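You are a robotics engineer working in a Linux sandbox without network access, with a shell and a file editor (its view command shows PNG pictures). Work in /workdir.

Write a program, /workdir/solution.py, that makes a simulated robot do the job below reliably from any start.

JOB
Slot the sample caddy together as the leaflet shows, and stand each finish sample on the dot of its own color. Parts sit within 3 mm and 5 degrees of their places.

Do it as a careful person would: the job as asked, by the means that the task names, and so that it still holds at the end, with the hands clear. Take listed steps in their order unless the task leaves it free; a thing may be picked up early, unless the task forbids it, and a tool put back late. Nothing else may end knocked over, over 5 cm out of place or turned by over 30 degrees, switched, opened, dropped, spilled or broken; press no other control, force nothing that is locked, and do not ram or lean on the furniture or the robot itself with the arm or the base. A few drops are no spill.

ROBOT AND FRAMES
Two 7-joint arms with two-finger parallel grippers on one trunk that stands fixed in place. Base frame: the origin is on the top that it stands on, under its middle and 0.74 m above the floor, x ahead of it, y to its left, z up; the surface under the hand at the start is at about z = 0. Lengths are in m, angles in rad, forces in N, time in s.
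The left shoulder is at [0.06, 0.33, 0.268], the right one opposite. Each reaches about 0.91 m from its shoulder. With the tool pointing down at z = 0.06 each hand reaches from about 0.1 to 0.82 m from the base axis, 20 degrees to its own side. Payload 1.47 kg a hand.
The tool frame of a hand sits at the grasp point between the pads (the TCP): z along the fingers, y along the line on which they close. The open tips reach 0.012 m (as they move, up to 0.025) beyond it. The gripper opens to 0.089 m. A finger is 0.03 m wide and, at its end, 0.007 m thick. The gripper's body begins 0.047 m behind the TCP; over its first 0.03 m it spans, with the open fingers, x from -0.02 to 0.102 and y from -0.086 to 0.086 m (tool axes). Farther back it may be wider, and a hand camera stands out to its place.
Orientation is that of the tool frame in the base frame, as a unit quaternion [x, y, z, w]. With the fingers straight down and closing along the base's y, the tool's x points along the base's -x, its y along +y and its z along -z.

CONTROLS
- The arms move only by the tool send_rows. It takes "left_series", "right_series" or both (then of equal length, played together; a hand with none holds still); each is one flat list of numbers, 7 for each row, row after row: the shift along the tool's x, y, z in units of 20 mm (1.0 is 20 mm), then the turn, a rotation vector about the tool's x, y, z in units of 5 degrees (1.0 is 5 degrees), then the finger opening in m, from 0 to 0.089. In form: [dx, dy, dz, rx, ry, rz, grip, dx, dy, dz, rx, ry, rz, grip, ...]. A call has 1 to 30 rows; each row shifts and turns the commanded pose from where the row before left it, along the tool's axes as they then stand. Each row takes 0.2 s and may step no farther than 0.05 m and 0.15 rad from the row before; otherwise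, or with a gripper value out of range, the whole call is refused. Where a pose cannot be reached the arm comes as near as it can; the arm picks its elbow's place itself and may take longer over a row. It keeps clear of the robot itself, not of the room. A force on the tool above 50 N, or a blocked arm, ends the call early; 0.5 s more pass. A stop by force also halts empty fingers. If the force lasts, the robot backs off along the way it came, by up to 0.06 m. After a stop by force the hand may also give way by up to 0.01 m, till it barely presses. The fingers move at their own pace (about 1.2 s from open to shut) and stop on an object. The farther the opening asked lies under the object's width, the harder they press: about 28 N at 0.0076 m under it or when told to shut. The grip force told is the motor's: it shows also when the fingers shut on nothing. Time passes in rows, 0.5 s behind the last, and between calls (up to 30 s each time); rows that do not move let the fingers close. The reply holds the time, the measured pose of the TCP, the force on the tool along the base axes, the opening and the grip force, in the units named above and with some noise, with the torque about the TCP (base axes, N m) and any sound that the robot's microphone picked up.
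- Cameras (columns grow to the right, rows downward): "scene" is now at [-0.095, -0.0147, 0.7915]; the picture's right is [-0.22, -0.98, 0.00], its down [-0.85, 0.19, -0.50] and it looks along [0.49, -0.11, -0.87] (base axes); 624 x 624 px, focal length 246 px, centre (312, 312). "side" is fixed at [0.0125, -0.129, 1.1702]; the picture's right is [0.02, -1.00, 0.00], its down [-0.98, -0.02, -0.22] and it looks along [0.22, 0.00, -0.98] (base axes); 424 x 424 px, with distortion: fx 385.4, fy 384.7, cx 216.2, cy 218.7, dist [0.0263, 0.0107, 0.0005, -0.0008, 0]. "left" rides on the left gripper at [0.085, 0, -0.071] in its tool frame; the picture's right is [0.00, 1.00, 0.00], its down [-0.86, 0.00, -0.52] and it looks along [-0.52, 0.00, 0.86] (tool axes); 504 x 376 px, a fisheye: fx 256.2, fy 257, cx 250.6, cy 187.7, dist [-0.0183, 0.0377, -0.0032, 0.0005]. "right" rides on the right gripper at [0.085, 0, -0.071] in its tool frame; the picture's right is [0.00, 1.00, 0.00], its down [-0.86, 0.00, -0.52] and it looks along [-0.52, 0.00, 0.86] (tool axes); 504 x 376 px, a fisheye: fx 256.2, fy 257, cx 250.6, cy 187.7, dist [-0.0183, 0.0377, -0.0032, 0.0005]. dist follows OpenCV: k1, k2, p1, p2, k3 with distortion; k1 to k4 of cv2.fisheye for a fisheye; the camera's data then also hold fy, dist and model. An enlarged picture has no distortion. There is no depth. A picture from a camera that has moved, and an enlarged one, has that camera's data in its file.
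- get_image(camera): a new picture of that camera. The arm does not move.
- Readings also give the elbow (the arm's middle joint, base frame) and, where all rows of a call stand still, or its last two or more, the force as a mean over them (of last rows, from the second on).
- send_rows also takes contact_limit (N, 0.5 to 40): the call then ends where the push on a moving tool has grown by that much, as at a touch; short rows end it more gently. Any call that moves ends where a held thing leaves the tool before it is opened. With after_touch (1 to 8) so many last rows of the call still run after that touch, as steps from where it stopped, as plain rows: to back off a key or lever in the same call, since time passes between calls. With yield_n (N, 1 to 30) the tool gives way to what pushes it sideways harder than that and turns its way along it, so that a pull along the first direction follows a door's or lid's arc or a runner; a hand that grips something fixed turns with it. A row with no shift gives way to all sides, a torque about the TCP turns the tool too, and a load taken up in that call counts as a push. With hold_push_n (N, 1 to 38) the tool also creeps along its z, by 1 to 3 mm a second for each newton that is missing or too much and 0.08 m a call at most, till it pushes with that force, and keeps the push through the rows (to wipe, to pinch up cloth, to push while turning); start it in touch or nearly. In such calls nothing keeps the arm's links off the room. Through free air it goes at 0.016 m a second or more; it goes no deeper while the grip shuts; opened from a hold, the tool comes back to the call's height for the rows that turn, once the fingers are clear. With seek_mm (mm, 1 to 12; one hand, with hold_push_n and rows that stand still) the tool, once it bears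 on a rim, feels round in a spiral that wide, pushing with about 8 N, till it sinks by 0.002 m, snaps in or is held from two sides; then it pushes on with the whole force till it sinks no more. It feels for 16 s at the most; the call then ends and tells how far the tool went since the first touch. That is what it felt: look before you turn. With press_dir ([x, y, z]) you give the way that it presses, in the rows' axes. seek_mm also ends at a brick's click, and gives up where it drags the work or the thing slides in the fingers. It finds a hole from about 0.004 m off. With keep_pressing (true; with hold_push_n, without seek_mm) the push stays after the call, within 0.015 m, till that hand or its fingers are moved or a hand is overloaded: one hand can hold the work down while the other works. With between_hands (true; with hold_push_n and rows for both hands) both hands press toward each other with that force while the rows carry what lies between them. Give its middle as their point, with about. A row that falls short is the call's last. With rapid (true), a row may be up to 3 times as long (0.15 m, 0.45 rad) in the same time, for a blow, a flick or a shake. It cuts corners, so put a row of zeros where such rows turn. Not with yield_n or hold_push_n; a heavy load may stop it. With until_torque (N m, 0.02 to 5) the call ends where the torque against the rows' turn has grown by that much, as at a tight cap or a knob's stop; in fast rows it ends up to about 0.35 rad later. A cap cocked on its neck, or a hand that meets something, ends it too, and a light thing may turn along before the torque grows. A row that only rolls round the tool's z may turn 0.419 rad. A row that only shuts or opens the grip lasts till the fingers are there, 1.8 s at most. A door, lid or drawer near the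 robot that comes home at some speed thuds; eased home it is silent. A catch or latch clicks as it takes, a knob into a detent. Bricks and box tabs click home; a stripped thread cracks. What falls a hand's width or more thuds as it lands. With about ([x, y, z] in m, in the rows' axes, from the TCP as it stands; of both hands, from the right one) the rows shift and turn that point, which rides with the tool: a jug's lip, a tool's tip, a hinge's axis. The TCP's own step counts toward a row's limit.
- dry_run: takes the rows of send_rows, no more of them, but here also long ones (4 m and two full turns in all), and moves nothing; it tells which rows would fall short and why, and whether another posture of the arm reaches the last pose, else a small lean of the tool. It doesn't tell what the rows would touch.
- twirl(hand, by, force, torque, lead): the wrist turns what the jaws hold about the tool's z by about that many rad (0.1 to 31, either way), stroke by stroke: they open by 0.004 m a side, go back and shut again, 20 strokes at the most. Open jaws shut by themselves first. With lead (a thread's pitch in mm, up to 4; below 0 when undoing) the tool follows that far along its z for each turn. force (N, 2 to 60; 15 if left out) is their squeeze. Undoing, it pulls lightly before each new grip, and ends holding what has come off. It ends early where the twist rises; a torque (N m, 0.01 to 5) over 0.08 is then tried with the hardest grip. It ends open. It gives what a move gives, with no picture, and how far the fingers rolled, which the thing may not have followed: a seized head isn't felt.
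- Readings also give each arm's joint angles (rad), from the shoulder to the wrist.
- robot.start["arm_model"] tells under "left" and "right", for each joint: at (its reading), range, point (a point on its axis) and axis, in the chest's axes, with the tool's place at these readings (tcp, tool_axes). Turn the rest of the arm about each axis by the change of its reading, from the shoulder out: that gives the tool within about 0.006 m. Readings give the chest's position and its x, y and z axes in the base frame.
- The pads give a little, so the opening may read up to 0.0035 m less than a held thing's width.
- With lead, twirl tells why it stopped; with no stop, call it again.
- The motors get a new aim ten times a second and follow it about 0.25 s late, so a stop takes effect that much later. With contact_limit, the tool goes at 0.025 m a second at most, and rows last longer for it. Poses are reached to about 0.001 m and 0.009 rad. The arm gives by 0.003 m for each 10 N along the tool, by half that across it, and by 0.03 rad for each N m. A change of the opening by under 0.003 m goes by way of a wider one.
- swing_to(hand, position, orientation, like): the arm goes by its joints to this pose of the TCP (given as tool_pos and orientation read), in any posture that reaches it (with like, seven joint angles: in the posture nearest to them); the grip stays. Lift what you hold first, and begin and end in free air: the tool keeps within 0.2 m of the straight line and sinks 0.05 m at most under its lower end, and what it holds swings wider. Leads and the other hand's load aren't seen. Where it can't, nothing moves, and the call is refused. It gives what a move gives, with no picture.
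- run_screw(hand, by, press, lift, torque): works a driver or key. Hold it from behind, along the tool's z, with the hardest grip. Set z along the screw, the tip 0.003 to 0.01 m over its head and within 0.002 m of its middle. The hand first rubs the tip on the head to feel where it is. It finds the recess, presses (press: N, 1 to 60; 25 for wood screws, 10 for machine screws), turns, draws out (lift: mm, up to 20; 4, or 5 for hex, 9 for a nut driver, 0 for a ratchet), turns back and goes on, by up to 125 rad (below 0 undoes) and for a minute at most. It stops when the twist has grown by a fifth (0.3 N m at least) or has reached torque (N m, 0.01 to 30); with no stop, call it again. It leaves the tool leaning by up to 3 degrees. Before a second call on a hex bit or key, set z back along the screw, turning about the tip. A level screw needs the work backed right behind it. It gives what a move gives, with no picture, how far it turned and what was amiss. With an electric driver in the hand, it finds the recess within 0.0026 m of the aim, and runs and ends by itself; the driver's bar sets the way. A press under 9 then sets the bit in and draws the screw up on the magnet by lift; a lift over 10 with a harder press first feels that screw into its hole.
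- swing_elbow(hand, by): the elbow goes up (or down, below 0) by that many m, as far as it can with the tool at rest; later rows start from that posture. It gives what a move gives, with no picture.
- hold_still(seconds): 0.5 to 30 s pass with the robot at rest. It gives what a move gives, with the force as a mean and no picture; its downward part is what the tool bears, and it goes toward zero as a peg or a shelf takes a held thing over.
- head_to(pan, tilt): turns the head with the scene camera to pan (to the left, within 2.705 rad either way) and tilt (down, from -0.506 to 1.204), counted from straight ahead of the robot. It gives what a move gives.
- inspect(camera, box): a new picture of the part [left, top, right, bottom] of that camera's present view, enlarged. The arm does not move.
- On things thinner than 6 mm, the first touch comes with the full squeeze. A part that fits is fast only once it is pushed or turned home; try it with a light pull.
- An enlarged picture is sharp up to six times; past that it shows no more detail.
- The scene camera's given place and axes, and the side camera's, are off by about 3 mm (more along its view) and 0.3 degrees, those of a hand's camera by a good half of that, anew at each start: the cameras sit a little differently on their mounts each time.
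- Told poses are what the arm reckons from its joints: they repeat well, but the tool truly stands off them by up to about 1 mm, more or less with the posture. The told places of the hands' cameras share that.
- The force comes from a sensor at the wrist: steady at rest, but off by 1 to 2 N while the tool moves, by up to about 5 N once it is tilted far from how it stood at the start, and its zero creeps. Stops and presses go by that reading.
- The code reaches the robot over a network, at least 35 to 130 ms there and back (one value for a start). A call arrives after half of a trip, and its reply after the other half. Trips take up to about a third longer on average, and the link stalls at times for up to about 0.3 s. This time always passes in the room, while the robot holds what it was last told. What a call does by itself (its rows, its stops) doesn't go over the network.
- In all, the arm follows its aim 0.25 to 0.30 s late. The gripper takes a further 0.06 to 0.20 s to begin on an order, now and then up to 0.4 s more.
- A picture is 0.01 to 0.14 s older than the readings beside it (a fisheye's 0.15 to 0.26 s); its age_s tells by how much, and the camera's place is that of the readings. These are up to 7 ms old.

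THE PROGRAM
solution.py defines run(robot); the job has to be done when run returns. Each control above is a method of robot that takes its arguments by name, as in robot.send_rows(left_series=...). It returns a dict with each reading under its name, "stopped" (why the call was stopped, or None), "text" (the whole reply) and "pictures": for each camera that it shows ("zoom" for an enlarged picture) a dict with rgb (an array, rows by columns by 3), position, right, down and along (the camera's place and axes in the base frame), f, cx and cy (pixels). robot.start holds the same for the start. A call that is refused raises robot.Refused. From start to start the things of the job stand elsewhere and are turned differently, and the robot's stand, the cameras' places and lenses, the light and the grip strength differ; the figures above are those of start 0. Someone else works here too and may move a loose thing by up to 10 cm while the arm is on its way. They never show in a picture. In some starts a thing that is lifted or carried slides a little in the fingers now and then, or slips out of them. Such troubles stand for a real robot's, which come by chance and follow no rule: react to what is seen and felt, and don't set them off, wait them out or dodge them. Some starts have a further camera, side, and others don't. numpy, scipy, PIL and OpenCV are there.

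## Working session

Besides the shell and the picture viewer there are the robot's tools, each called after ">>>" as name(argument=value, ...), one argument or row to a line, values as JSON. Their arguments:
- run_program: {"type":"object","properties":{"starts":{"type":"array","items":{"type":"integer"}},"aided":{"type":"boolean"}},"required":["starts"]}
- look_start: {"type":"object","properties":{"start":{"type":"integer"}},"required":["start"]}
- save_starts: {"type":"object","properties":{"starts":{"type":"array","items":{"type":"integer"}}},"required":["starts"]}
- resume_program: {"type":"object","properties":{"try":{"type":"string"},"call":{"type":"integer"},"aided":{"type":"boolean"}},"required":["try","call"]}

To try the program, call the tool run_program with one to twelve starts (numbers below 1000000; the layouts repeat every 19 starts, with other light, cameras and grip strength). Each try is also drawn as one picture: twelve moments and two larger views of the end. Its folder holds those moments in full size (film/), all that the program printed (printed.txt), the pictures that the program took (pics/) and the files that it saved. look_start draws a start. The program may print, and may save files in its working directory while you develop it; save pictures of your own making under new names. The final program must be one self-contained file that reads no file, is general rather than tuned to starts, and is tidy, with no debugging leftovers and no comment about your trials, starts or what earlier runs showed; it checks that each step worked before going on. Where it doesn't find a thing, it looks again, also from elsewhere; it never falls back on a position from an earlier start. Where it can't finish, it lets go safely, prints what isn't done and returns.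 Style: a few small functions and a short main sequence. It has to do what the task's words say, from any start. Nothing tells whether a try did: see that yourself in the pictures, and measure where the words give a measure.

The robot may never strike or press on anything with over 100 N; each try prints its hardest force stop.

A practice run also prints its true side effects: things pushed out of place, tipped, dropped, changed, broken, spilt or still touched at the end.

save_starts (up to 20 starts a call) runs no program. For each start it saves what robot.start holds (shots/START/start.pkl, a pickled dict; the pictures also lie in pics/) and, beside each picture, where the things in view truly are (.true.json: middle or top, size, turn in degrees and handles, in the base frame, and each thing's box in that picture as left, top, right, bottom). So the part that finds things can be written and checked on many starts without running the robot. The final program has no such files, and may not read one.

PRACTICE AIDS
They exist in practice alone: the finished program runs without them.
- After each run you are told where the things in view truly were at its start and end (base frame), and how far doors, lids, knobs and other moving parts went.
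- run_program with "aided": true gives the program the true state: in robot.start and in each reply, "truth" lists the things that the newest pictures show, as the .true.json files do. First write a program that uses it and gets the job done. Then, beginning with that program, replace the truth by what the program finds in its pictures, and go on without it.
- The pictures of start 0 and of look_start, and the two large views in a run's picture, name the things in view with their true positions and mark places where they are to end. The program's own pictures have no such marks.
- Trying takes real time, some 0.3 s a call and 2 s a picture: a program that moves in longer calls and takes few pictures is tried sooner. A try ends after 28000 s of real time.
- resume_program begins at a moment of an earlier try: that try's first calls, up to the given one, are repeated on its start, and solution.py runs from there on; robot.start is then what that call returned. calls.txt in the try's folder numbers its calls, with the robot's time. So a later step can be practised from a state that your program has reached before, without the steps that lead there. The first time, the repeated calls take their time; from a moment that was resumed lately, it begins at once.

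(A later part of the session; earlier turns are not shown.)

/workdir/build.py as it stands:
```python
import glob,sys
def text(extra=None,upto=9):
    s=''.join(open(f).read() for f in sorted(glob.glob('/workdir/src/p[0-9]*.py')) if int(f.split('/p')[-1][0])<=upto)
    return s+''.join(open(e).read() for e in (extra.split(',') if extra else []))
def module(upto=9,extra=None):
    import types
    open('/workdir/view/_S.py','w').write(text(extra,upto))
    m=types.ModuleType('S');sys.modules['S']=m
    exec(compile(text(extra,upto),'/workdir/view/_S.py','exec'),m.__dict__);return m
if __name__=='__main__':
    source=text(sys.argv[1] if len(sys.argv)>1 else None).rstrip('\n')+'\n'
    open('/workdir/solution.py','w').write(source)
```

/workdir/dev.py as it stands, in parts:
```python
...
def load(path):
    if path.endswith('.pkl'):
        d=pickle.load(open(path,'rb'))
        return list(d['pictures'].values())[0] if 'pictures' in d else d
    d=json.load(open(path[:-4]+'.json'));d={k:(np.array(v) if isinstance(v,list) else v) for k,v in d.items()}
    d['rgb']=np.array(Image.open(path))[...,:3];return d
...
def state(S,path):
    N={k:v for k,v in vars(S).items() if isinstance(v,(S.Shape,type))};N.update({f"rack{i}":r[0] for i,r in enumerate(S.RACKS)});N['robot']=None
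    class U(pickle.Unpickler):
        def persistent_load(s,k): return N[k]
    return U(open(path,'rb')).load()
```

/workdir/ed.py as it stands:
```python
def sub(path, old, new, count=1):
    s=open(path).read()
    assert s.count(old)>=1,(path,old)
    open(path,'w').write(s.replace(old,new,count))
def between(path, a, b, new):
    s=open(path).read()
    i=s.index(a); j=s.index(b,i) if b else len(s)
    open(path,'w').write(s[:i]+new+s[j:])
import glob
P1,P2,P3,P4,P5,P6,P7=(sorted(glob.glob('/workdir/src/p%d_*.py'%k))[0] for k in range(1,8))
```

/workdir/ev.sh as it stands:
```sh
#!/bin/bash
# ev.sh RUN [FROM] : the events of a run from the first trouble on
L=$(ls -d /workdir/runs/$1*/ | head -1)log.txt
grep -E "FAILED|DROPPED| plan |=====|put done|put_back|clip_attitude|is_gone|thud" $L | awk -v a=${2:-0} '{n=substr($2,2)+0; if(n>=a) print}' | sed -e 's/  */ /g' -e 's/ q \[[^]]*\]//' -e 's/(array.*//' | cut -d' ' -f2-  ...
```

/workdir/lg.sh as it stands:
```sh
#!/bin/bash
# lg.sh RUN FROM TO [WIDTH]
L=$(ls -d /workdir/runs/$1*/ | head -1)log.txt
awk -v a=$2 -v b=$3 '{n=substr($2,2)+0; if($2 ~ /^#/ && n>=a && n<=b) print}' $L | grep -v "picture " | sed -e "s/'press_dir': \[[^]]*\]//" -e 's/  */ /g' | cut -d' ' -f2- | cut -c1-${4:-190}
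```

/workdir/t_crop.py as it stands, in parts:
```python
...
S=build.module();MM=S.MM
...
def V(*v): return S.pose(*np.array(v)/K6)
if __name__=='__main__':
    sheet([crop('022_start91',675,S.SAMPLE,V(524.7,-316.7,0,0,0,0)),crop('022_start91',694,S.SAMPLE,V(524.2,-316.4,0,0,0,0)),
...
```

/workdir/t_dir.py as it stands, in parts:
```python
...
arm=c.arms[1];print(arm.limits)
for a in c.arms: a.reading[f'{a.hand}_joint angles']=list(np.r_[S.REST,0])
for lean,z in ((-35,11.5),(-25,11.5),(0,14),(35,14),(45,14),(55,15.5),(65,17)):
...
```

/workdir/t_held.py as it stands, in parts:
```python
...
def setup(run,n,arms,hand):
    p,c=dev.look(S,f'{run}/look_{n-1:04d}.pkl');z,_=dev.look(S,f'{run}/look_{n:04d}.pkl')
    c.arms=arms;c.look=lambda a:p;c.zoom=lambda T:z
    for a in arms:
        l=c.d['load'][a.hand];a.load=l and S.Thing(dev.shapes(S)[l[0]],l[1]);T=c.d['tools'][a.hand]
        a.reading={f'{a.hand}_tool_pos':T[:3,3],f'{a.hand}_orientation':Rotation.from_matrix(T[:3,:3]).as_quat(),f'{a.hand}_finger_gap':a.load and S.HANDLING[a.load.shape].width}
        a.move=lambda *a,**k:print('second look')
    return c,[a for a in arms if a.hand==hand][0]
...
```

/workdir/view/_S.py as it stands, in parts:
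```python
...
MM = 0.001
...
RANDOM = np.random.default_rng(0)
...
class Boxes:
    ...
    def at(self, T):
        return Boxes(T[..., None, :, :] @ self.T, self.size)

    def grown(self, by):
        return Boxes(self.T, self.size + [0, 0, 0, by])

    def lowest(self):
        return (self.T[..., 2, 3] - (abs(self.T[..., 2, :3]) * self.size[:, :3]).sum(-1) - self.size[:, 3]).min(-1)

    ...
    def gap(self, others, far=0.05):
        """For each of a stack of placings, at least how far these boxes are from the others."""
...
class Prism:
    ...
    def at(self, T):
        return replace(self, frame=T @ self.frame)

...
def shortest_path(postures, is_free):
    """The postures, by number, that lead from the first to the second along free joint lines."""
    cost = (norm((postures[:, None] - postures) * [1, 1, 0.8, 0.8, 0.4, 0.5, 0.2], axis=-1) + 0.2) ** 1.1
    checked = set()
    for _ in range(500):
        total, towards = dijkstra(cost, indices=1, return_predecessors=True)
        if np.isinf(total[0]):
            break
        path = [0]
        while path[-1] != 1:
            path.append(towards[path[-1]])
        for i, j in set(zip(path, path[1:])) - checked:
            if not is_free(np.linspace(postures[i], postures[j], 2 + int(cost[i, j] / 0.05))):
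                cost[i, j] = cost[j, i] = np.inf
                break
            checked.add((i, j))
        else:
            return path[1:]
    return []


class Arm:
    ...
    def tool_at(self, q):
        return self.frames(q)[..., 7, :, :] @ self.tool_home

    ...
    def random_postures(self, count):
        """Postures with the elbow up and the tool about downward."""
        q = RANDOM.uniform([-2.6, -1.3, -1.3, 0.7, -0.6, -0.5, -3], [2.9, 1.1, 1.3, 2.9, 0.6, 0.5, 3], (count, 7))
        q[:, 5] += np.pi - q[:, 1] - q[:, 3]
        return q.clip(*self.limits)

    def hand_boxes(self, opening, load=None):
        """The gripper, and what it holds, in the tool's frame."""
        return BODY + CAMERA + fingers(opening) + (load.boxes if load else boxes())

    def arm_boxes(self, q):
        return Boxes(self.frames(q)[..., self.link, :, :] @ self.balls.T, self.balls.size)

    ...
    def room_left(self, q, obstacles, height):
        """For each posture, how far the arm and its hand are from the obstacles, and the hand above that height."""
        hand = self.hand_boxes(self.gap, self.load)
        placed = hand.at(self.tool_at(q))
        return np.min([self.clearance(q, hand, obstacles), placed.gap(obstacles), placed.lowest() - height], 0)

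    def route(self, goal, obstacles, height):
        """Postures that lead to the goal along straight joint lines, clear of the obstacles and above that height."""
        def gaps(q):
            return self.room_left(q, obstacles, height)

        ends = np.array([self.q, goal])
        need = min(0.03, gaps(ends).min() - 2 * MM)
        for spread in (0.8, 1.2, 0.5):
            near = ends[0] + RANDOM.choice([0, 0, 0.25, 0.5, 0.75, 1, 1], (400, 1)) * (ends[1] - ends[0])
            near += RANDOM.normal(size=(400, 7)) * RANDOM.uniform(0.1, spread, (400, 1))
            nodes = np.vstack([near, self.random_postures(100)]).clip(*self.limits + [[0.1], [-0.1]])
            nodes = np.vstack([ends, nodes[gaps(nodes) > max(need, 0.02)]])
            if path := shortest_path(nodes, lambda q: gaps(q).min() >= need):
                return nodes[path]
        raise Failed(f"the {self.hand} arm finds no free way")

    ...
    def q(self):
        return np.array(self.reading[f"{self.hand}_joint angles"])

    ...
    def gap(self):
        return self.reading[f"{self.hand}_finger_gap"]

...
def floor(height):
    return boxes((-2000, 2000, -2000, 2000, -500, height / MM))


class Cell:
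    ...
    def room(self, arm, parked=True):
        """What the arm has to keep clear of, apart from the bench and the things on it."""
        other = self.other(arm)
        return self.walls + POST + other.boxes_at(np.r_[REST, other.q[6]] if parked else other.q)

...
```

View /workdir/runs/024_start94/film.png

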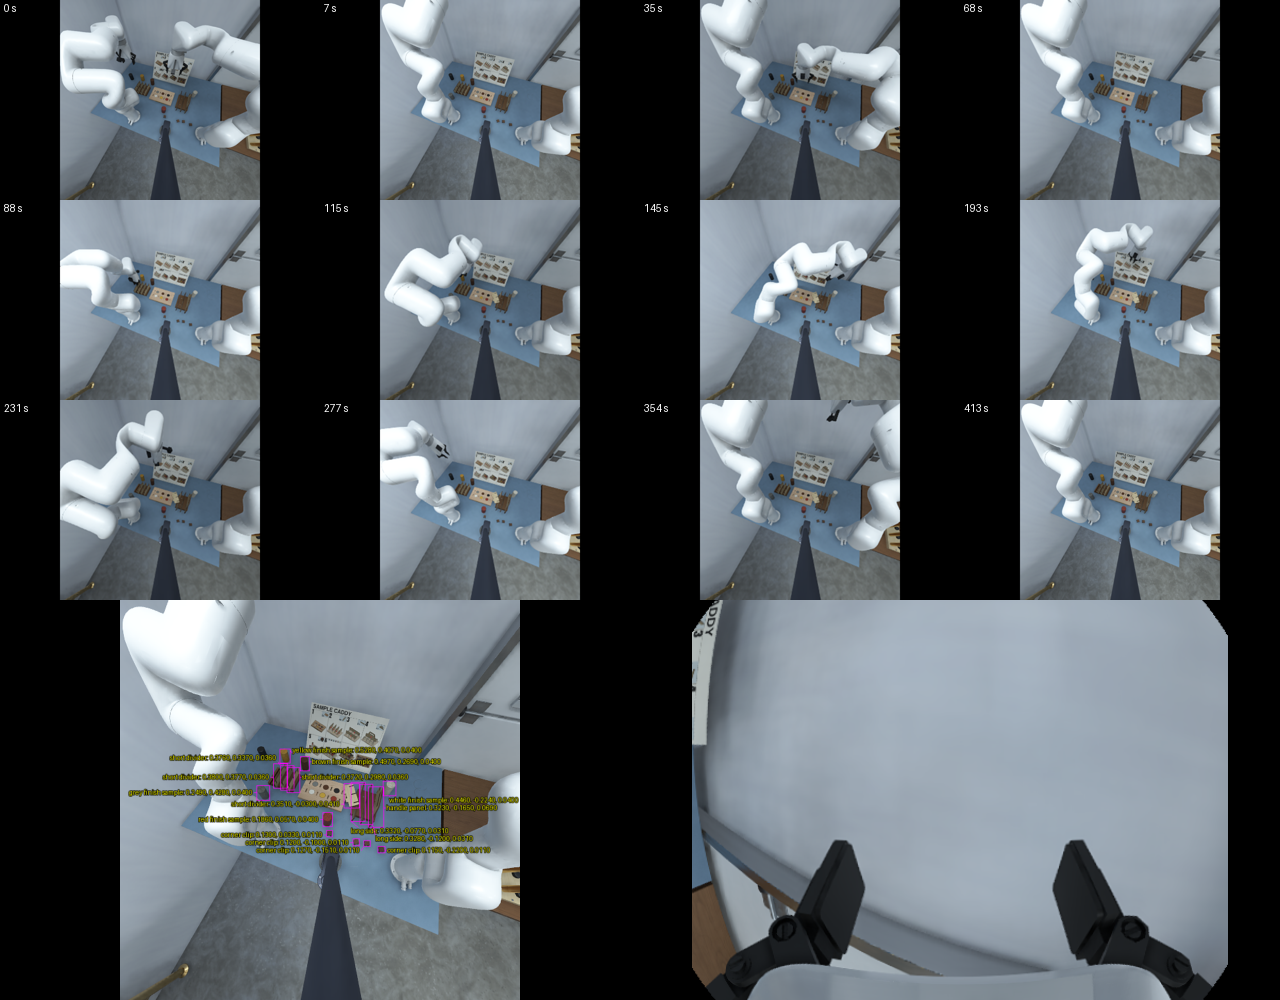

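```bash
cd /workdir && ./ev.sh 024_start96 170 | head -60; ./lg.sh 024_start96 340 356 200
```

```text
#170 ===== 4 long side
#170 plan long side at [ 333.79 -375.84 31. ] tipped 0 axis [-0. 0. 1.] arm right grip [-64. 0. 47. 0. 0. 0.] cost 7 
#181 put FAILED the long side has left the fingers
#181 plan long side at [ 333.43 -375.88 30.99] tipped 0 axis [-0. 0. 1.] arm right grip [-64. 0. 47. 0. 0. 0.] cost 12 
#203 put done at [ 408.08 -193.05 45. ] tipped 0
#206 ===== 5 long side
#206 plan long side at [ 328.98 -420.58 31. ] tipped 0 axis [-0. 0. 1.] arm right grip [-74.57 0. 55.66 0. -25. 0. ] cost 11 
#231 put done at [ 298.87 -180.39 45. ] tipped 0
#234 ===== 6 handle panel
#234 plan handle panel at [ 324.16 -465.33 31. ] tipped 0 axis [-0. 0. 1.] arm right grip [-25. 0. 120. 0. 0. 0.] cost 5 
#256 put done at [ 353.83 -187.26 45. ] tipped 0
#259 ===== 7 corner clip
#259 plan corner clip at [ 155.98 -430.95 11. ] tipped 0 axis [-0. 0. 1.] arm right grip [ -6.47 0. 38.15 0. -15. 0. ] cost 17 
#263 clip_attitude [ 0. -0. 1.] -> [0. 0. 1.]
#266 clip_attitude [ 0. -0. 1.] -> [0. 0. 1.]
#282 put done at [418.7 -97.93 69. ] tipped 0
#285 ===== 8 corner clip
#285 plan corner clip at [ 150.83 -205.1 11. ] tipped 0 axis [-0. 0. 1.] arm left grip [ 6.47 0. 38.15 0. 15. 0. ] cost 15 
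#292 clip_attitude [-0. 0. 1.] -> [0. 0. 1.]
#295 clip_attitude [-0. 0. 1.] -> [0. 0. 1.]
#309 put done at [ 398.7 -288.39 69. ] tipped 0
#312 ===== 9 corner clip
#312 plan corner clip at [ 119.59 -506.82 11. ] tipped 0 axis [-0. -0. 1.] arm right grip [ 6.47 0. 38.15 0. 15. 0. ] cost 16 
#318 clip_attitude [ 0. -0. 1.] -> [0. 0. 1.]
#321 clip_attitude [ 0. -0. 1.] -> [0. 0. 1.]
#335 put done at [309.72 -86.1 69. ] tipped 0
#338 ===== 10 corner clip
#338 plan corner clip at [ 51.94 -221.97 11. ] tipped 0 axis [0. 0. 1.] arm right grip [24.68 0. 31.68 0. 45. 0. ] cost 68 
#345 clip_attitude [-0. -0. 1.] -> [0. 0. 1.]
#348 clip_attitude [-0. -0. 1.] -> [0. 0. 1.]
#350 take FAILED the right hand is held up on its way
#350 plan corner clip at [ 50.92 -222.57 10.56] tipped 0 axis [-0. -0. 1.] arm left grip [ -6.47 0. 38.15 0. -15. 0. ] cost 25 
#350 take FAILED the right arm finds no free way
#350 plan corner clip at [ 50.92 -222.57 10.56] tipped 0 axis [-0. -0. 1.] arm left grip [ -6.47 0. 38.15 0. -15. 0. ] cost 28 
#350 take FAILED the right arm finds no free way
#350 plan corner clip at [ 50.92 -222.57 10.56] tipped 0 axis [-0. -0. 1.] arm left grip [ -6.47 0. 38.15 0. -15. 0. ] cost 32 
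#350 take FAILED the right arm finds no free way
#350 plan corner clip at [ 50.92 -222.57 10.56] tipped 0 axis [-0. -0. 1.] arm left grip [ -6.47 0. 38.15 0. -15. 0. ] cost 37 
#361 clip_attitude [-0. -0. 1.] -> [0. 0. 1.]
#364 clip_attitude [-0. -0. 1.] -> [0. 0. 1.]
#379 put done at [ 288.84 -276.26 69. ] tipped 0
#382 ===== 11 finish sample
#382 plan finish sample at [249.35 -4.2 40. ] tipped 0 axis [-0. -0. 1.] arm left grip [-0. 0. 87. 0. 0. 0.] cost 7 
#403 put done at [ 388.07 -126.28 60. ] tipped 0
#406 ===== 12 finish sample
#406 plan finish sample at [ 494.9 -145.61 40. ] tipped 0 axis [-0. 0. 1.] arm left grip [-0. 0. 87. 0. 0. 0.] cost 7 
#427 put done at [ 381.29 -189.79 60. ] tipped 0
#430 ===== 13 finish sample
#430 plan finish sample at [540.68 201.68 40. ] tipped 0 axis [-0. 0. 1.] arm left grip [-0. 0. 87. 0. 0. 0.] cost 8 
#451 put done at [ 374.38 -253.16 60. ] tipped 0
#454 ===== 14 finish sample
#454 plan finish sample at [ 463.36 -537.34 40. ] tipped 0 axis [-0. 0. 1.] arm right grip [-0. 0. 87. 0. 0. 0.] cost 8 
#479 put done at [ 333.03 -120.96 60. ] tipped 0
#482 ===== 15 finish sample
#482 plan finish sample at [121.08 2.56 40. ] tipped 0 axis [-0. -0. 1.] arm right grip [-0. 0. 87. 0. 0. 0.] cost 11 
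#503 put done at [ 326.48 -184.71 60. ] tipped 0
#506 ===== 16 finish sample
#506 plan finish sample at [ 501.31 -289.53 40. ] tipped 0 axis [-0. 0. 1.] arm right grip [-0. 0. 87. 0. 0. 0.] cost 8 
#527 put done at [ 319.72 -248.27 60. ] tipped 0
#340 swing_to right 556.8 [-260.7 -311.7 343.3] F [0.2, 0.1, 0.4] gap 0.03 0.1 
#341 swing_to right 557.6 [-260.5 -311.4 343.3] F [0.5, 0.1, 0.3] gap 0.03 0.1 
#342 swing_to right 559.0 [-142. -212.2 201.6] F [1.8, 0.9, 0.4] gap 0.03 0.2 
#343 send_rows right 560.3 [-142.1 -212.2 201.7] F [1.7, 0.6, 0.6] gap 0.0328 0.1 
#345 refine track corner clip [ 50.64 -222.51 -0.08 -0.05 -0.09 171.91] share 0.99 shown 0.99 close 0.90 moved [ 1.27 0.6 -0.08 -0.06 0.03 -5.4 ]
#345 clip_attitude [-0. -0. 1.] -> [0. 0. 1.]
#346 send_rows right 569.2 [ -18.7 -216.6 76.8] F [1.6, 0.8, 0.7] gap 0.0328 0.1 {'contact_limit': 6} 
#348 refine track corner clip [ 50.94 -222.55 -0.44 -0.17 -0.21 171.1 ] share 0.99 shown 1.00 close 0.86 moved [-0.3 -0. -0.36 -0.08 0.08 -0.81]
#348 clip_attitude [-0. -0. 1.] -> [0. 0. 1.]
#349 send_rows right 573.2 [ 22.7 -218.5 35.5] F [1.7, 0.6, 0.6] gap 0.0328 0.0 {'contact_limit': 6} right hand out of reach, approached as far as the arm can: row 3 (row 3: the arm would meet the rob
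#350 send_rows right 575.6 [-140.8 -211.1 198.3] F [1.8, 0.7, 0.4] gap 0.0328 0.1 
#350 take FAILED the right hand is held up on its way
#350 plan corner clip at [ 50.92 -222.57 10.56] tipped 0 axis [-0. -0. 1.] arm left grip [ -6.47 0. 38.15 0. -15. 0. ] q [ 1.67 -0.04 -0.1 2.23 0.06 0.7 2.94] cost 25 
#350 take FAILED the right arm finds no free way
#350 plan corner clip at [ 50.92 -222.57 10.56] tipped 0 axis [-0. -0. 1.] arm left grip [ -6.47 0. 38.15 0. -15. 0. ] q [ 1.67 -0.04 -0.1 2.23 0.06 0.7 2.94] cost 28 
#350 take FAILED the right arm finds no free way
#350 plan corner clip at [ 50.92 -222.57 10.56] tipped 0 axis [-0. -0. 1.] arm left grip [ -6.47 0. 38.15 0. -15. 0. ] q [ 1.51 -0.04 0.05 2.23 0.07 0.7 2.93] cost 32 
#350 take FAILED the right arm finds no free way
#350 plan corner clip at [ 50.92 -222.57 10.56] tipped 0 axis [-0. -0. 1.] arm left grip [ -6.47 0. 38.15 0. -15. 0. ] q [ 1.66 -0.04 -0.1 2.23 0.06 0.7 2.94] cost 37 
#351 swing_to right 607.7 [ 15.2 -180.1 607.4] F [1.3, 0.7, 0.3] gap 0.0328 0.1 
#352 swing_to right 608.5 [ 15.1 -180.1 607.4] F [0.9, 0.6, 0.5] gap 0.0328 0.0 
#353 swing_to right 610.2 [261.5 55.4 621. ] F [-0.2, 0.9, 1.2] gap 0.0328 0.0 
#354 swing_to right 612.0 [ 605.9 -140.4 780.5] F [2.1, 0.8, 1.0] gap 0.0328 0.0 
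#355 swing_to left 614.8 [ 439. -166.9 477. ] F [0.2, 0.0, 0.2] gap 0.03 0.0 
#356 swing_to left 616.6 [ 437.4 -167.8 477.2] F [0.2, -0.1, 0.7] gap 0.03 0.0 
```

```bash
cd /workdir && ./ev.sh 024_start99 260 | head -70
```

```text
#267 put done at [396.06 12.33 69. ] tipped 0
#270 ===== 9 corner clip
#270 plan corner clip at [ 20.36 -197.15 11. ] tipped 0 axis [-0. -0. 1.] arm right grip [19.5 0. 35.65 0. 30. 0. ] cost 23 
#271 take FAILED the right arm finds no free way
#271 plan corner clip at [ 20.36 -197.15 11. ] tipped 0 axis [-0. -0. 1.] arm left grip [24.68 0. 31.68 0. 45. 0. ] cost 31 
#278 clip_attitude [-0. 0. 1.] -> [0. 0. 1.]
#281 clip_attitude [-0. 0. 1.] -> [0. 0. 1.]
#284 put FAILED the left arm finds no free way
#300 put done at [307.98 214.95 69. ] tipped 0
#303 ===== 10 corner clip
#303 plan corner clip at [ 138.84 -204.51 11. ] tipped 0 axis [0. 0. 1.] arm left grip [ 6.47 0. 38.15 0. 15. 0. ] cost 14 
#307 clip_attitude [ 0. -0. 1.] -> [0. 0. 1.]
#310 clip_attitude [-0. 0. 1.] -> [0. 0. 1.]
#324 put done at [286.98 24.75 69. ] tipped 0
#327 ===== 11 finish sample
#327 plan finish sample at [633.83 489.27 40. ] tipped 0 axis [ 0. -0. 1.] arm left grip [-0. 0. 87. 0. 0. 0.] cost 6 
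#350 put done at [386.29 174.25 60. ] tipped 0
#353 ===== 12 finish sample
#353 plan finish sample at [ 529.19 -170.11 40. ] tipped 0 axis [-0. 0. 1.] arm right grip [-0. 0. 87. 0. 0. 0.] cost 9 
#364 put FAILED the finish sample has left the fingers
#364 plan finish sample at [ 529.64 -168.66 40.12] tipped 0 axis [ 0. -0. 1.] arm right grip [-0. 0. 87. 0. 0. 0.] cost 8 
#368 take FAILED the finish sample is not where it was
#368 next_way RELAY FAILED-like
#368 plan finish sample at [ 576.52 -171.54 23.21] tipped 1 axis [-1. 0.03 -0.04] arm left grip [12.28 0. 77. 0. 60. 0. ] cost 76 
#391 lower FAILED the finish sample does not go in
#392 put FAILED the finish sample does not go in
#392 put FAILED the finish sample has left the fingers
#392 next_way RELAY FAILED-like
#392 plan finish sample at [ 576.41 -171.72 21.81] tipped 1 axis [-1. 0.05 0.01] arm right grip [ 14.68 0. 8.79 0. 105. 0. ] cost 162 
#399 take FAILED the finish sample is not where it was
#409 next_way RELAY FAILED-like
#409 plan finish sample at [114.55 203.62 21.77] tipped 1 axis [-1. -0.01 -0. ] arm right grip [12.28 0. 52. 0. 60. 0. ] cost 57 
#431 put done at [ 422.72 -347.05 40. ] tipped 0
#431 plan finish sample at [ 422.72 -347.05 40. ] tipped 0 axis [0. 0. 1.] arm right grip [ 6.21 0. 86.18 0. 15. 0. ] cost 11 
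#453 put done at [380.21 111. 60. ] tipped 0
#456 ===== 13 finish sample
#456 plan finish sample at [550.96 406.23 40. ] tipped 0 axis [ 0. -0. 1.] arm left grip [-0. 0. 87. 0. 0. 0.] cost 9 
#478 put done at [372.1 47.41 60. ] tipped 0
#481 ===== 14 finish sample
#481 plan finish sample at [ 254.22 -297.84 40. ] tipped 0 axis [ 0. -0. 1.] arm left grip [-0. 0. 87. 0. 0. 0.] cost 7 
#485 is_gone corner clip [ 73.02 223.39 0. ]
#491 send_rows left 903.1 [ 253.3 -296.8 256.8] F [0.3, 0.2, -1.0] gap 0.0 23.2 stopped in row 6 (left hand): the held thing left the tool; the commanded pose is now the 
#491 put FAILED the finish sample has left the fingers
#491 plan finish sample at [ 253.27 -296.86 40.05] tipped 0 axis [ 0. -0. 1.] arm left grip [-0. 0. 87. 0. 0. 0.] cost 9 
#495 take FAILED the finish sample is not where it was
#495 next_way RELAY FAILED-like
#495 plan finish sample at [ 323.5 -348.07 21.7 ] tipped 1 axis [ 0.81 -0.58 0.02] arm right grip [12.28 0. 52. 0. 60. 0. ] cost 52 
#521 put done at [202.83 439.87 40. ] tipped 0
#521 plan finish sample at [202.83 439.87 40. ] tipped 0 axis [0. 0. 1.] arm left grip [ 6.21 0. 86.18 0. 15. 0. ] cost 14 
#543 put done at [331.42 180.84 60. ] tipped 0
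#546 ===== 15 finish sample
#546 plan finish sample at [198.67 591.69 40. ] tipped 0 axis [ 0. -0. 1.] arm left grip [-0. 0. 87. 0. 0. 0.] cost 8 
#567 put done at [324.4 116.61 60. ] tipped 0
#570 ===== 16 finish sample
#570 plan finish sample at [498.92 -19.87 40. ] tipped 0 axis [0. 0. 1.] arm left grip [-0. 0. 87. 0. 0. 0.] cost 8 
#593 put done at [317.93 53.61 60. ] tipped 0
```

```bash
cd /workdir && ./lg.sh 024_start99 360 364 220; ./lg.sh 024_start99 369 400 220 | grep -v -E "search|refine track caddy|locate caddy"; ./lg.sh 024_start99 584 597 200;  ./lg.sh 024_start99 270 288 200
```

```text
#361 refine track finish sample [ 529.54 -168.63 0.12 0.15 0.08 92.9 ] share 0.97 shown 0.99 close 0.75 moved [-0.08 0.12 0.06 0.04 -0.05 -5.32]
#362 send_rows right 619.7 [ 529.2 -168.9 87.2] F [-0.3, -0.3, -0.1] gap 0.055 0.0 {'contact_limit': 6} 
#363 send_rows right 621.5 [ 529.8 -168.8 86.8] F [-0.2, -0.2, 0.1] gap 0.0449 27.3 
#364 send_rows right 623.8 [ 529.6 -169.1 257.5] F [-0.4, -0.5, -0.5] gap 0.0 21.6 stopped in row 6 (right hand): the held thing left the tool; the commanded pose is now the measured one 
#364 put FAILED the finish sample has left the fingers
#364 put FAILED the finish sample has left the fingers
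#364 put FAILED the finish sample has left the fingers
#364 put FAILED the finish sample has left the fingers
#364 plan finish sample at [ 529.64 -168.66 40.12] tipped 0 axis [ 0. -0. 1.] arm right grip [-0. 0. 87. 0. 0. 0.] q [ 0.35 0.08 -0.02 1.87 0. 1.2 -1.29] cost 8 (array([-0.23, -0.59, -0.82]), np.int64(8))
#369 swing_to right 643.2 [ 606.3 -140.7 781.1] F [-3.0, -0.3, -0.6] gap 0.0542 0.1 
#370 swing_to left 647.3 [ 430.2 -177. 204.6] F [-0.2, -0.2, -0.3] gap 0.0515 0.1 
#371 send_rows left 648.7 [ 430.3 -177. 204.5] F [-0.1, -0.4, -0.3] gap 0.055 0.0 
#373 refine track finish sample [ 618.45 -173.43 20.04 3.42 -89.98 -7.44] share 0.97 shown 0.97 close 0.79 moved [-4.88 -0.8 -1.8 -0.92 2.38 -3.81]
#374 send_rows left 659.3 [ 513. -173.7 77. ] F [-0.4, -0.4, -0.2] gap 0.055 0.1 {'contact_limit': 6} 
#376 refine track finish sample [ 616.37 -173.63 21.59 7.17 -89.6 -11.5 ] share 0.99 shown 0.99 close 0.77 moved [ 1.57 -0.11 2.07 -0.22 0.24 -4.98]
#377 send_rows left 663.2 [ 540.1 -172.3 33.7] F [0.1, -0.5, -0.2] gap 0.055 0.0 {'contact_limit': 6} 
#378 send_rows left 665.2 [ 539.4 -172.4 34.6] F [-0.3, 0.1, 2.2] gap 0.0449 26.6 
#379 send_rows left 667.4 [ 430. -178.1 205.6] F [0.2, -0.4, -1.3] gap 0.0449 26.3 
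#380 swing_to left 670.1 [508.8 332.8 334. ] F [-0.5, 0.1, -1.4] gap 0.0449 26.6 
#381 swing_to left 671.4 [348.9 363. 246.8] F [-0.7, 0.4, -2.1] gap 0.0449 26.0 
#384 refine look_twice caddy [351.65 113.93 20. -0. 0. -6.31] share 0.77 shown 0.33 close 0.65 moved [-0. -0. 0. -0. 0. -0.]
#384 refine track finish sample [338.74 353.34 170.82 0.35 0.16 44.85] share 0.79 shown 0.92 close 0.67 moved [ 0. 0.13 0.25 0.18 0. -0.03]
#384 locate finish sample [338.74 353.34 170.83 0.35 0.16 44.85] share 0.79 shown 0.92 close 0.67 moved [-0. 0.16 8.26 0.18 0. -0.03]
#384 refine measure_held finish sample [338.87 353.24 170.58 0.22 0.14 44.88] share 0.74 shown 0.98 close 0.68 moved [ 0.02 -0.03 0.01 0.06 0.03 0.01]
#384 line_up tool off home [ 0.41 -0.09 -339.6 -0.21 0.05 -0.12] lag [ 0.1 0.18 -0.02 -0.18 0.06 -0.06]
#385 send_rows left 682.0 [221.3 235.1 142.9] F [-0.9, 0.2, -1.6] gap 0.0449 25.7 {'contact_limit': 6} 
#388 refine look_twice caddy [351.65 113.93 20. -0. 0. -6.31] share 0.80 shown 0.62 close 0.70 moved [ 0. -0. 0. -0. 0. -0.]
#388 refine track finish sample [211.67 226.02 66.51 0.25 0.12 44.8 ] share 0.86 shown 0.90 close 0.68 moved [ 0. 0.06 0.25 0.11 0. -0.07]
#388 locate finish sample [211.67 226.03 66.38 0.24 0.12 44.8 ] share 0.87 shown 0.90 close 0.69 moved [-0. 0.09 8.11 0.11 0. -0.07]
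#388 refine measure_held finish sample [211.74 225.94 66.28 0.16 0.11 44.88] share 0.78 shown 0.95 close 0.68 moved [-0.01 -0.04 0.01 0.03 0.02 0.01]
#388 line_up tool off home [ 0.42 0.07 -131.54 -0.19 0.04 -0.09] lag [ 0.36 0.06 0.43 -0.21 0.05 -0.12]
#389 send_rows left 686.5 [184.7 198.4 141.6] F [-0.8, 0.2, -0.4] gap 0.0 15.2 {'contact_limit': 8} stopped in row 3 (left hand): the held thing left the tool; the commanded pose is now the measured one 
#390 send_rows left 687.9 [140.7 155.5 146.3] F [-0.6, 0.7, -0.5] gap 0.0 15.4 
#391 send_rows left 689.0 [141.3 155.1 136. ] F [-0.9, 0.5, -0.7] gap 0.0 14.9 {'contact_limit': 8} 
#391 lower FAILED the finish sample does not go in
#392 send_rows left 691.2 [278.7 291.9 247.7] F [-0.9, 0.3, -0.8] gap 0.0 15.0 
#392 put FAILED the finish sample does not go in
#392 put FAILED the finish sample has left the fingers
#392 put FAILED the finish sample has left the fingers
#392 put FAILED the finish sample has left the fingers
#392 next_way RELAY FAILED-like
#392 plan finish sample at [ 576.41 -171.72 21.81] tipped 1 axis [-1. 0.05 0.01] arm right grip [ 14.68 0. 8.79 0. 105. 0. ] q [ 0.43 -0.22 -0.19 2.44 0.14 0.62 0.21] cost 162 (array([-0.28, -0.64, -0.89], dtype=float32)
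#393 swing_to left 697.7 [556.9 300.1 380.1] F [-0.2, 0.0, -0.8] gap 0.0 14.9 
#394 swing_to left 698.7 [557. 300.3 379.7] F [-0.3, 0.2, -0.7] gap 0.0 15.7 
#395 swing_to left 700.6 [605.7 139.8 781. ] F [-0.2, -0.1, -0.4] gap 0.0 15.1 
#396 swing_to right 703.6 [ 496.9 -207. 207. ] F [-0.7, 0.2, -0.6] gap 0.0542 0.1 
#397 send_rows right 704.4 [ 497.4 -206.9 207.3] F [-1.0, 0.2, -0.4] gap 0.0542 0.1 
#399 refine track finish sample [ 536.46 -169.82 22.03 -122.25 15.68 -122.19] share 0.00 shown 0.99 close 0.00 moved [ 0. 0. -0. -0. 0. -0.]
#399 locate finish sample [ 532.69 -163.92 22.03 -120.25 9.06 -118.88] share 0.00 shown 0.99 close 0.00 moved [-1.2 -5.58 -4.04 5.87 -1.24 -0.03]
#399 take FAILED the finish sample is not where it was
#400 swing_to right 709.4 [ 423.9 -345.6 267.9] F [-1.2, -0.2, -0.4] gap 0.0542 0.1 
#584 refine track caddy [352.13 113.78 20.36 -0.14 0.16 -6.3 ] share 0.81 shown 0.86 close 0.66 moved [ 0.25 0.23 0.36 -0.15 0.15 0.01]
#584 locate caddy [352.14 113.77 20.33 -0.14 0.17 -6.31] share 0.82 shown 0.86 close 0.66 moved [ 0.25 0.22 0.33 -0.15 0.16 -0. ]
#584 refine look_twice caddy [352.13 113.78 20.36 -0.14 0.16 -6.3 ] share 0.79 shown 0.94 close 0.66 moved [-0. -0. 0. -0. 0. -0.]
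#584 refine track finish sample [317.69 53.25 168.44 -0.05 -0.23 -6.43] share 0.91 shown 0.64 close 0.78 moved [ 0. -0.2 -2.02 -0.11 0. -0.01]
#584 refine measure_held finish sample [317.65 53.3 170.46 0.07 -0.24 -6.43] share 0.79 shown 0.94 close 0.48 moved [-0.03 -0.15 -0. 0.01 -0. -0.01]
#584 line_up tool off home [ 1.92 -0.7 -150.05 -0.28 -0.38 0.13] lag [-0.37 0.35 -0.6 -0.11 0.01 0.11]
#585 send_rows left 1097.5 [319.6 53.9 174.1] F [1.0, 0.6, -1.6] gap 0.0445 26.2 {'contact_limit': 6} 
#588 refine track caddy [352.3 114.2 20.85 0.05 -0.2 -6.32] share 0.82 shown 0.77 close 0.64 moved [ 0.13 0.43 0.85 0.06 -0.2 -0.02]
#588 locate caddy [352.32 114.19 20.84 0.05 -0.21 -6.33] share 0.82 shown 0.77 close 0.65 moved [ 0.14 0.43 0.84 0.06 -0.2 -0.03]
#588 refine look_twice caddy [352.3 114.2 20.85 0.05 -0.2 -6.32] share 0.80 shown 0.81 close 0.64 moved [ 0. 0. 0. -0. 0. -0.]
#588 refine track finish sample [318.82 53.95 85.21 -0.23 0.2 -6.38] share 0.85 shown 0.62 close 0.74 moved [ 0. -0.29 -1.92 -0.12 0. 0.03]
#588 locate finish sample [318.84 53.95 85.15 -0.24 0.2 -6.38] share 0.85 shown 0.62 close 0.75 moved [-0.01 -0.31 6.02 -0.12 0. 0.03]
#588 refine measure_held finish sample [318.71 53.88 87.11 -0.36 0.18 -6.39] share 0.65 shown 0.97 close 0.46 moved [-0.11 -0.38 -0.02 -0.24 -0.03 0.01]
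#588 line_up tool off home [ -1.25 0.95 -66.75 0.45 0.38 0.09] lag [-1.01 0.54 -0.87 -0.02 0.06 0.13]
#589 send_rows left 1103.6 [319.5 53.9 109.6] F [0.2, 0.8, 0.3] gap 0.0445 26.4 {'contact_limit': 8} stopped in row 4 (left hand): touch 
#590 send_rows left 1105.5 [317. 53.4 113.9] F [0.8, 0.6, -1.2] gap 0.0445 26.4 
#591 send_rows left 1106.7 [317.4 53.5 109.8] F [0.6, 0.8, 0.6] gap 0.0445 25.7 {'contact_limit': 8} stopped in row 1 (left hand): touch 
#591 lower off [-1.12 0.04 2.15]
#592 send_rows left 1107.7 [317.4 53.5 109.7] F [0.7, 0.3, -0.6] gap 0.0515 0.0 
#593 send_rows left 1108.9 [317. 53.4 193.2] F [0.5, 0.4, -0.4] gap 0.0515 0.0 
#593 put done at [317.93 53.61 60. ] tipped 0
#596 refine track caddy [352.04 114.25 20.41 -0.01 -0.01 -6.44] share 0.79 shown 0.94 close 0.66 moved [-0.27 0.03 0.41 -0.01 -0.01 -0.12]
#596 locate caddy [352.02 114.25 20.39 -0.01 0. -6.44] share 0.79 shown 0.94 close 0.66 moved [-0.28 0.02 0.39 -0.01 0. -0.12]
#596 refine look_twice caddy [352.04 114.25 20.41 -0.01 -0.01 -6.44] share 0.79 shown 0.85 close 0.66 moved [-0. -0. 0. -0. 0. 0.]
#596 refine track finish sample [315.54 54.88 20.41 -0.01 -0.01 -6.68] share 0.70 shown 0.64 close 0.53 moved [-2.12 0.91 0. -0. -0. -0.25]
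#596 locate finish sample [315.43 55.08 20.41 -0.01 -0.01 -6.46] share 0.89 shown 0.63 close 0.65 moved [-2.25 1.1 0. 0. -0. -0.02]
#596 is_seated True
#597 swing_to left 1114.0 [606.2 140.1 780.8] F [1.0, 0.1, -0.3] gap 0.0515 0.1 
#270 refine track caddy [351.73 114.15 20.14 0.11 0.28 -6.33] share 0.85 shown 0.94 close 0.74 moved [-0.32 0.3 0.14 0.1 0.28 0.02]
#270 locate caddy [351.72 114.14 20.13 0.11 0.28 -6.32] share 0.85 shown 0.94 close 0.74 moved [-0.32 0.29 0.13 0.09 0.28 0.03]
#270 refine look_twice caddy [351.73 114.15 20.14 0.11 0.28 -6.33] share 0.80 shown 0.84 close 0.69 moved [ 0. -0. 0. -0. 0. -0.]
#270 refine track corner clip [395.84 12.6 57.7 0.42 -0.17 174.35] share 0.78 shown 0.89 close 0.75 moved [ 0.15 0.01 -0. -0. 0. 0.68]
#270 locate corner clip [395.84 12.6 57.7 0.42 -0.17 174.36] share 0.78 shown 0.89 close 0.75 moved [ 0.15 0.01 -0. -0. 0. 0.68]
#270 is_seated True
#270 ===== 9 corner clip
#270 plan corner clip at [ 20.36 -197.15 11. ] tipped 0 axis [-0. -0. 1.] arm right grip [19.5 0. 35.65 0. 30. 0. ] q [ 2.21 -0.46 0.33 2.52 -0.09 1.53 2.68] cost 23 
#271 swing_to left 427.7 [606.3 140.5 780. ] F [-0.1, -0.3, 0.3] gap 0.03 0.0 
#271 take FAILED the right arm finds no free way
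#271 plan corner clip at [ 20.36 -197.15 11. ] tipped 0 axis [-0. -0. 1.] arm left grip [24.68 0. 31.68 0. 45. 0. ] q [-0. -1.3 1.58 1.46 0.51 1.53 1.51] cost 31 
#272 swing_to right 444.6 [ 605.9 -139.7 780.4] F [-2.9, 0.0, -0.7] gap 0.0889 0.1 
#273 swing_to left 447.2 [283.8 146.9 941.6] F [-0.7, 0.3, 0.2] gap 0.03 0.1 
#274 swing_to left 449.8 [-297.7 226.3 856.7] F [-0.7, 0.5, 0.0] gap 0.03 0.1 
#275 swing_to left 452.1 [-168.7 -162.1 202.3] F [-0.1, -0.3, 0.4] gap 0.03 0.1 
#276 send_rows left 454.3 [-171. -162.6 201.4] F [0.2, -0.4, 0.6] gap 0.0331 0.0 
#278 refine track corner clip [ 21.75 -195.34 -0.07 -0.06 0.14 177.17] share 0.99 shown 0.99 close 0.88 moved [-1.04 -2.03 -0.07 0.08 0.05 7.53]
#278 clip_attitude [-0. 0. 1.] -> [0. 0. 1.]
#279 send_rows left 463.4 [ -46.8 -185.8 76.7] F [0.0, -0.6, 0.2] gap 0.0331 0.0 {'contact_limit': 6} 
#281 refine track corner clip [ 22.1 -195.4 -0.44 -0.23 0.27 178.21] share 0.98 shown 1.00 close 0.86 moved [-0.36 0.04 -0.37 0.08 0.11 1.04]
#281 clip_attitude [-0. 0. 1.] -> [0. 0. 1.]
#282 send_rows left 467.8 [ -2.7 -194.8 31.2] F [0.2, -0.4, 0.2] gap 0.0331 0.1 {'contact_limit': 6} 
#283 send_rows left 469.0 [ -2.8 -194.7 31. ] F [0.0, -0.7, 0.5] gap 0.023 27.6 
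#284 send_rows left 471.6 [-170.2 -163.8 201.7] F [0.1, -0.7, 0.4] gap 0.023 27.7 
#284 put FAILED the left arm finds no free way
#284 put FAILED the left arm finds no free way
#284 put FAILED the left arm finds no free way
#285 swing_to left 503.3 [-460.7 42.9 470.6] F [0.0, 0.0, 0.4] gap 0.0226 27.9 
#286 swing_to left 504.2 [-460.8 42.5 470.5] F [-0.1, 0.2, -0.1] gap 0.0226 27.7 
#287 swing_to left 506.6 [157.5 195.2 695.9] F [0.0, -0.4, 0.0] gap 0.0226 28.0 
#288 swing_to left 509.1 [310.2 239.7 201.7] F [-0.2, 0.3, 0.5] gap 0.0226 28.1 
```

```bash
cd /workdir && cat t_crop.py; ls runs/024_start96/look_034* runs/024_start99/look_02[78]*; cat > t_x.py <<'E'
from t_crop import *
import time
def case(run,st,look_n,hand,load=None):
    c,places=state(S,glob.glob(f'runs/{run}/state_{st}_*')[0])
    d=pickle.load(open(f'runs/{run}/look_{look_n:04d}.pkl','rb'))
    for a in c.arms: a.reading=dict(a.reading);a.reading[f'{a.hand}_joint angles']=list(d['q'][a.hand]);a.reading[f'{a.hand}_finger_gap']=0.033
    arm=[a for a in c.arms if a.hand==hand][0]
    return c,arm
if __name__=='__main__':
  for c,arm in (case('024_start96','10',345,'right'),case('024_start99','09',278,'left')):
    obst=c.room(arm,parked=False)+S.floor(S.TRAVEL);q=arm.q[None];hand=arm.hand_boxes(arm.gap);pl=hand.at(arm.tool_at(q));balls=arm.arm_boxes(q)
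    far=balls[arm.link>4]+pl
    print(arm.q,'arm-obst',balls[arm.link>1].gap(obst)*1e3,'self',far.gap(balls[arm.link<3].grown(0.006))*1e3,'hand',pl.gap(obst)*1e3,'low',pl.lowest()*1e3)
    t0=time.time();arm.room_left(np.repeat(q,1000,0),obst,S.TRAVEL);print('1000 postures',time.time()-t0)
    for k in range(4):
        t0=time.time()
        try: p=arm.route(np.r_[S.REST,arm.q[6]],obst,S.TRAVEL);print('ok',len(p),end=' ')
        except S.Failed: print('fail',end=' ')
        print(f'{time.time()-t0:.1f}s')
E
python3 t_x.py
```

```text
import build,sys,glob
from dev import *
S=build.module();MM=S.MM
def crop(run,k,shape,T,half=60,sc=4):
    p,c=look(S,f'runs/{run}/look_{k:04d}.pkl')
    im=overlay(S,p,[(shape,T,p.screens)],sc);uv=(p.project(shape.boxes.at(T).T[0,:3,3])*sc).astype(int);h=half*sc
    im=np.pad(im,((h,h),(h,h),(0,0)))[uv[1]:uv[1]+2*h,uv[0]:uv[0]+2*h].copy();cv2.putText(im,f'{run[-2:]} {k}',(3,18),0,0.6,(255,255,0),2);return im
def V(*v): return S.pose(*np.array(v)/K6)
if __name__=='__main__':
    sheet([crop('022_start91',675,S.SAMPLE,V(524.7,-316.7,0,0,0,0)),crop('022_start91',694,S.SAMPLE,V(524.2,-316.4,0,0,0,0)),
       crop('022_start91',53,S.CLIP,V(546.71,134.51,0,0,0,82.18)),crop('022_start91',479,S.CLIP,V(625.14,321.93,0,0,0,20.47)),
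       crop('022_start91',690,S.CLIP,V(728.9,-559.25,0,0,0,51.8)),crop('022_start90',412,S.SAMPLE,V(-153.63,-287.94,22.5,58.55,-75.5,58.55))],'view/x.png',3)
runs/024_start96/look_0345.pkl
runs/024_start96/look_0348.pkl
runs/024_start99/look_0270.pkl
runs/024_start99/look_0278.pkl
runs/024_start99/look_0281.pkl
[ 1.84 -0.2   0.94  2.31 -0.1   1.69  2.79] arm-obst [50.] self [50.] hand [28.53] low [173.53]
1000 postures 0.41483259201049805
ok 2 8.6s
fail 14.9s
fail 15.9s
fail 14.6s
[-0.   -1.3   1.58  1.46  0.52  1.53  1.51] arm-obst [50.] self [50.] hand [28.15] low [173.15]
1000 postures 0.29635190963745117
ok 2 0.5s
ok 2 1.7s
ok 2 1.9s
ok 2 0.6s
```

```bash
cd /workdir && python3 - <<'E'
from ed import *
sub(P3,'''        need = min(0.03, gaps(ends).min() - 2 * MM)
        for spread in (0.8, 1.2, 0.5):
''','''        for spread, margin in ((0.8, 0.03), (0.8, 0.02), (1.2, 0.02), (0.5, 0.015)):
            need = min(margin, gaps(ends).min() - 2 * MM)
''')
sub(P3,'gaps(nodes) > max(need, 0.02)','gaps(nodes) > margin')
E
sed -i 's/for k in range(4)/for k in range(8)/' t_x.py; python3 t_x.py
```

```text
[ 1.84 -0.2   0.94  2.31 -0.1   1.69  2.79] arm-obst [50.] self [50.] hand [28.53] low [173.53]
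1000 postures 0.3935892581939697
fail 19.7s
fail 19.4s
ok 2 12.5s
fail 20.0s
fail 19.8s
fail 19.8s
ok 3 13.8s
ok 2 18.4s
[-0.   -1.3   1.58  1.46  0.52  1.53  1.51] arm-obst [50.] self [50.] hand [28.15] low [173.15]
1000 postures 0.33102989196777344
ok 2 0.6s
ok 2 1.2s
ok 2 0.6s
ok 2 1.3s
ok 2 0.6s
ok 2 0.9s
ok 2 1.0s
ok 3 2.0s
```

```bash
cd /workdir && cat > t_y.py <<'E'
from t_x import *
c,arm=case('024_start96','10',345,'right')
obst=c.room(arm,parked=False)+S.floor(S.TRAVEL);goal=np.r_[S.REST,arm.q[6]]
def parts(q):
    hand=arm.hand_boxes(arm.gap);pl=hand.at(arm.tool_at(q));balls=arm.arm_boxes(q);far=balls[arm.link>4]+pl
    return np.c_[balls[arm.link>1].gap(obst),far.gap(balls[arm.link<3].grown(0.006)),pl.gap(obst),pl.lowest()]*1e3
q=np.linspace(arm.q,goal,15);print(np.c_[parts(q),arm.tool_at(q)[:,:3,3]*1e3].round())
R=S.RANDOM
for sp in (0.1,0.2,0.4,0.8):
    n=(arm.q+R.normal(size=(200,7))*sp).clip(*arm.limits)
    g=np.array([arm.room_left(np.linspace(arm.q,x,12),obst,S.TRAVEL).min() for x in n])
    g2=np.array([arm.room_left(np.linspace(goal,x,40),obst,S.TRAVEL).min() for x in n])
    print(sp,(g>0.026).mean(),(g>0.015).mean(),'to goal',(g2>0.026).mean(),(g2>0.015).mean(),'both',((g>0.015)&(g2>0.015)).mean())
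E
python3 t_y.py
```

```text
[[  50.   50.   29.  174. -142. -212.  202.]
 [  50.   50.   45.  190. -162. -159.  219.]
 [  31.   50.   50.  213. -166.  -96.  242.]
 [ -39.   50.   16.  240. -152.  -29.  269.]
 [ -57.   50.  -29.  271. -117.   39.  299.]
 [  -6.   50.   26.  306.  -62.  101.  333.]
 [  50.   50.   50.  341.   12.  151.  369.]
 [  39.   50.   15.  378.  100.  184.  408.]
 [  49.   50.   24.  418.  197.  196.  450.]
 [  50.   50.   50.  463.  296.  185.  496.]
 [  50.   50.   50.  511.  392.  152.  545.]
 [  50.   50.   50.  564.  475.   97.  598.]
 [  50.   50.   50.  612.  542.   27.  656.]
 [  50.   50.   50.  656.  586.  -55.  717.]
 [  50.   50.   50.  705.  606. -140.  781.]]
0.1 0.505 0.655 to goal 0.0 0.0 both 0.0
0.2 0.455 0.59 to goal 0.0 0.0 both 0.0
0.4 0.3 0.355 to goal 0.03 0.04 both 0.015
0.8 0.19 0.235 to goal 0.11 0.125 both 0.05
```

```bash
cd /workdir && python3 - <<'E'
from ed import *
between(P3,'        for spread, margin in','            if path :=','''        for count, spread, margin in [(400, 0.1, 0.03)] + 4 * [(60, 0.6, 0.03)] + 8 * [(60, 0.4, 0.02)]:
            need = min(margin, gaps(ends).min() - 2 * MM)
            near = ends[0] + RANDOM.choice([0, 0, 0.25, 0.5, 0.75, 1, 1], (count, 1)) * (ends[1] - ends[0])
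            near += RANDOM.normal(size=(count, 7)) * RANDOM.uniform(spread, spread + 0.7, (count, 1))
            nodes = np.vstack([near, self.random_postures(count // 4)]).clip(*self.limits + [[0.1], [-0.1]])
            nodes = np.vstack([ends, nodes[gaps(nodes) > margin]])
''')
sub(P3,'for _ in range(500):','for _ in range(120):')
E
python3 t_x.py; (OMP_NUM_THREADS=1 python3 t_plan.py fall 3 0 1 2 3 4 > view/a.txt &  OMP_NUM_THREADS=1 python3 t_plan.py fall 3 5 6 7 8 9 > view/b.txt; wait); grep -c "no route" view/a.txt view/b.txt; grep -E "no route|\[LOOP|no grip|swings" view/a.txt view/b.txt | cut -c1-220
```

```text
[ 1.84 -0.2   0.94  2.31 -0.1   1.69  2.79] arm-obst [50.] self [50.] hand [28.53] low [173.53]
1000 postures 0.5021674633026123
ok 2 2.0s
ok 2 1.7s
ok 4 1.7s
ok 3 1.6s
ok 2 2.2s
ok 3 2.7s
ok 2 2.8s
ok 3 2.0s
[-0.   -1.3   1.58  1.46  0.52  1.53  1.51] arm-obst [50.] self [50.] hand [28.15] low [173.15]
1000 postures 0.3989131450653076
ok 2 1.5s
ok 2 1.1s
ok 2 1.0s
ok 2 0.9s
ok 2 1.5s
ok 2 2.3s
ok 2 0.6s
ok 2 0.9s
view/a.txt:0
view/b.txt:0
view/a.txt:   corner clip [  56.49 -251.91] up 0 gap 1: [corner clip [ 0.06 -0.26] no grip serves for the corner clip]
view/a.txt:   finish sample [556.21 -39.54] up 0 gap 0: [finish sample [0.56 0.  ] no grip serves for the finish sample]
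view/a.txt:   finish sample [ 481.59 -335.22] up 0 gap 40: sL0(60)[444. 334.]> sL0(8) 63s swings 53
view/a.txt:   corner clip [  52.44 -248.38] up 0 gap 0: [corner clip [ 0.06 -0.26] no grip serves for the corner clip]
view/a.txt:   corner clip [ 137.85 -367.48] up 0 gap 6: [corner clip [ 0.15 -0.38] no grip serves for the corner clip]
view/a.txt:   finish sample [537.99 -51.08] up 0 gap 21: [finish sample [ 0.54 -0.09] no grip serves for the finish sample]
view/a.txt:   finish sample [ 509.23 -322.74] up 0 gap 0: sR6(48)[266. 275.]> sR0(8) 59s swings 54
view/a.txt:   finish sample [478.28 166.39] up 0 gap 1: sL2(130)[592. 559.]> sL0(38)[107. 730.]> sL0(8) 68s swings 91
view/a.txt:   finish sample [ 571.39 -226.57] up 0 gap 50: sR0(37)[ 463. -384.]> sR0(8) 104s swings 81
view/a.txt:   finish sample [460.88 -35.47] up 0 gap 1: sR0(44)[ 520. -263.]> sR0(8) 61s swings 75
view/b.txt:   finish sample [ 450.58 -255.37] up 0 gap 0: sR6(46)[ 466. -470.]> sR0(8) 86s swings 70
view/b.txt:   corner clip [66.42 11.73] up -1 gap 1: [corner clip [0.07 0.01] no grip serves for the corner clip]
view/b.txt:   finish sample [557.74 -24.76] up 0 gap 1: sL16(57)[ 149. -134.]> sL0(8) 68s swings 69
view/b.txt:   finish sample [ 700.   -269.44] up 0 gap 22: [finish sample [ 0.7  -0.23] no grip serves for the finish sample] 59s swings 79
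view/b.txt:   finish sample [464.06  51.39] up 0 gap 10: sL6(45)[236. 662.]> sL0(8) 81s swings 79
view/b.txt:   finish sample [530.4  156.34] up 0 gap 2: sL2(130)[ 150. -135.]> sL6(45)[307. 613.]> sL0(8) 81s swings 69
```

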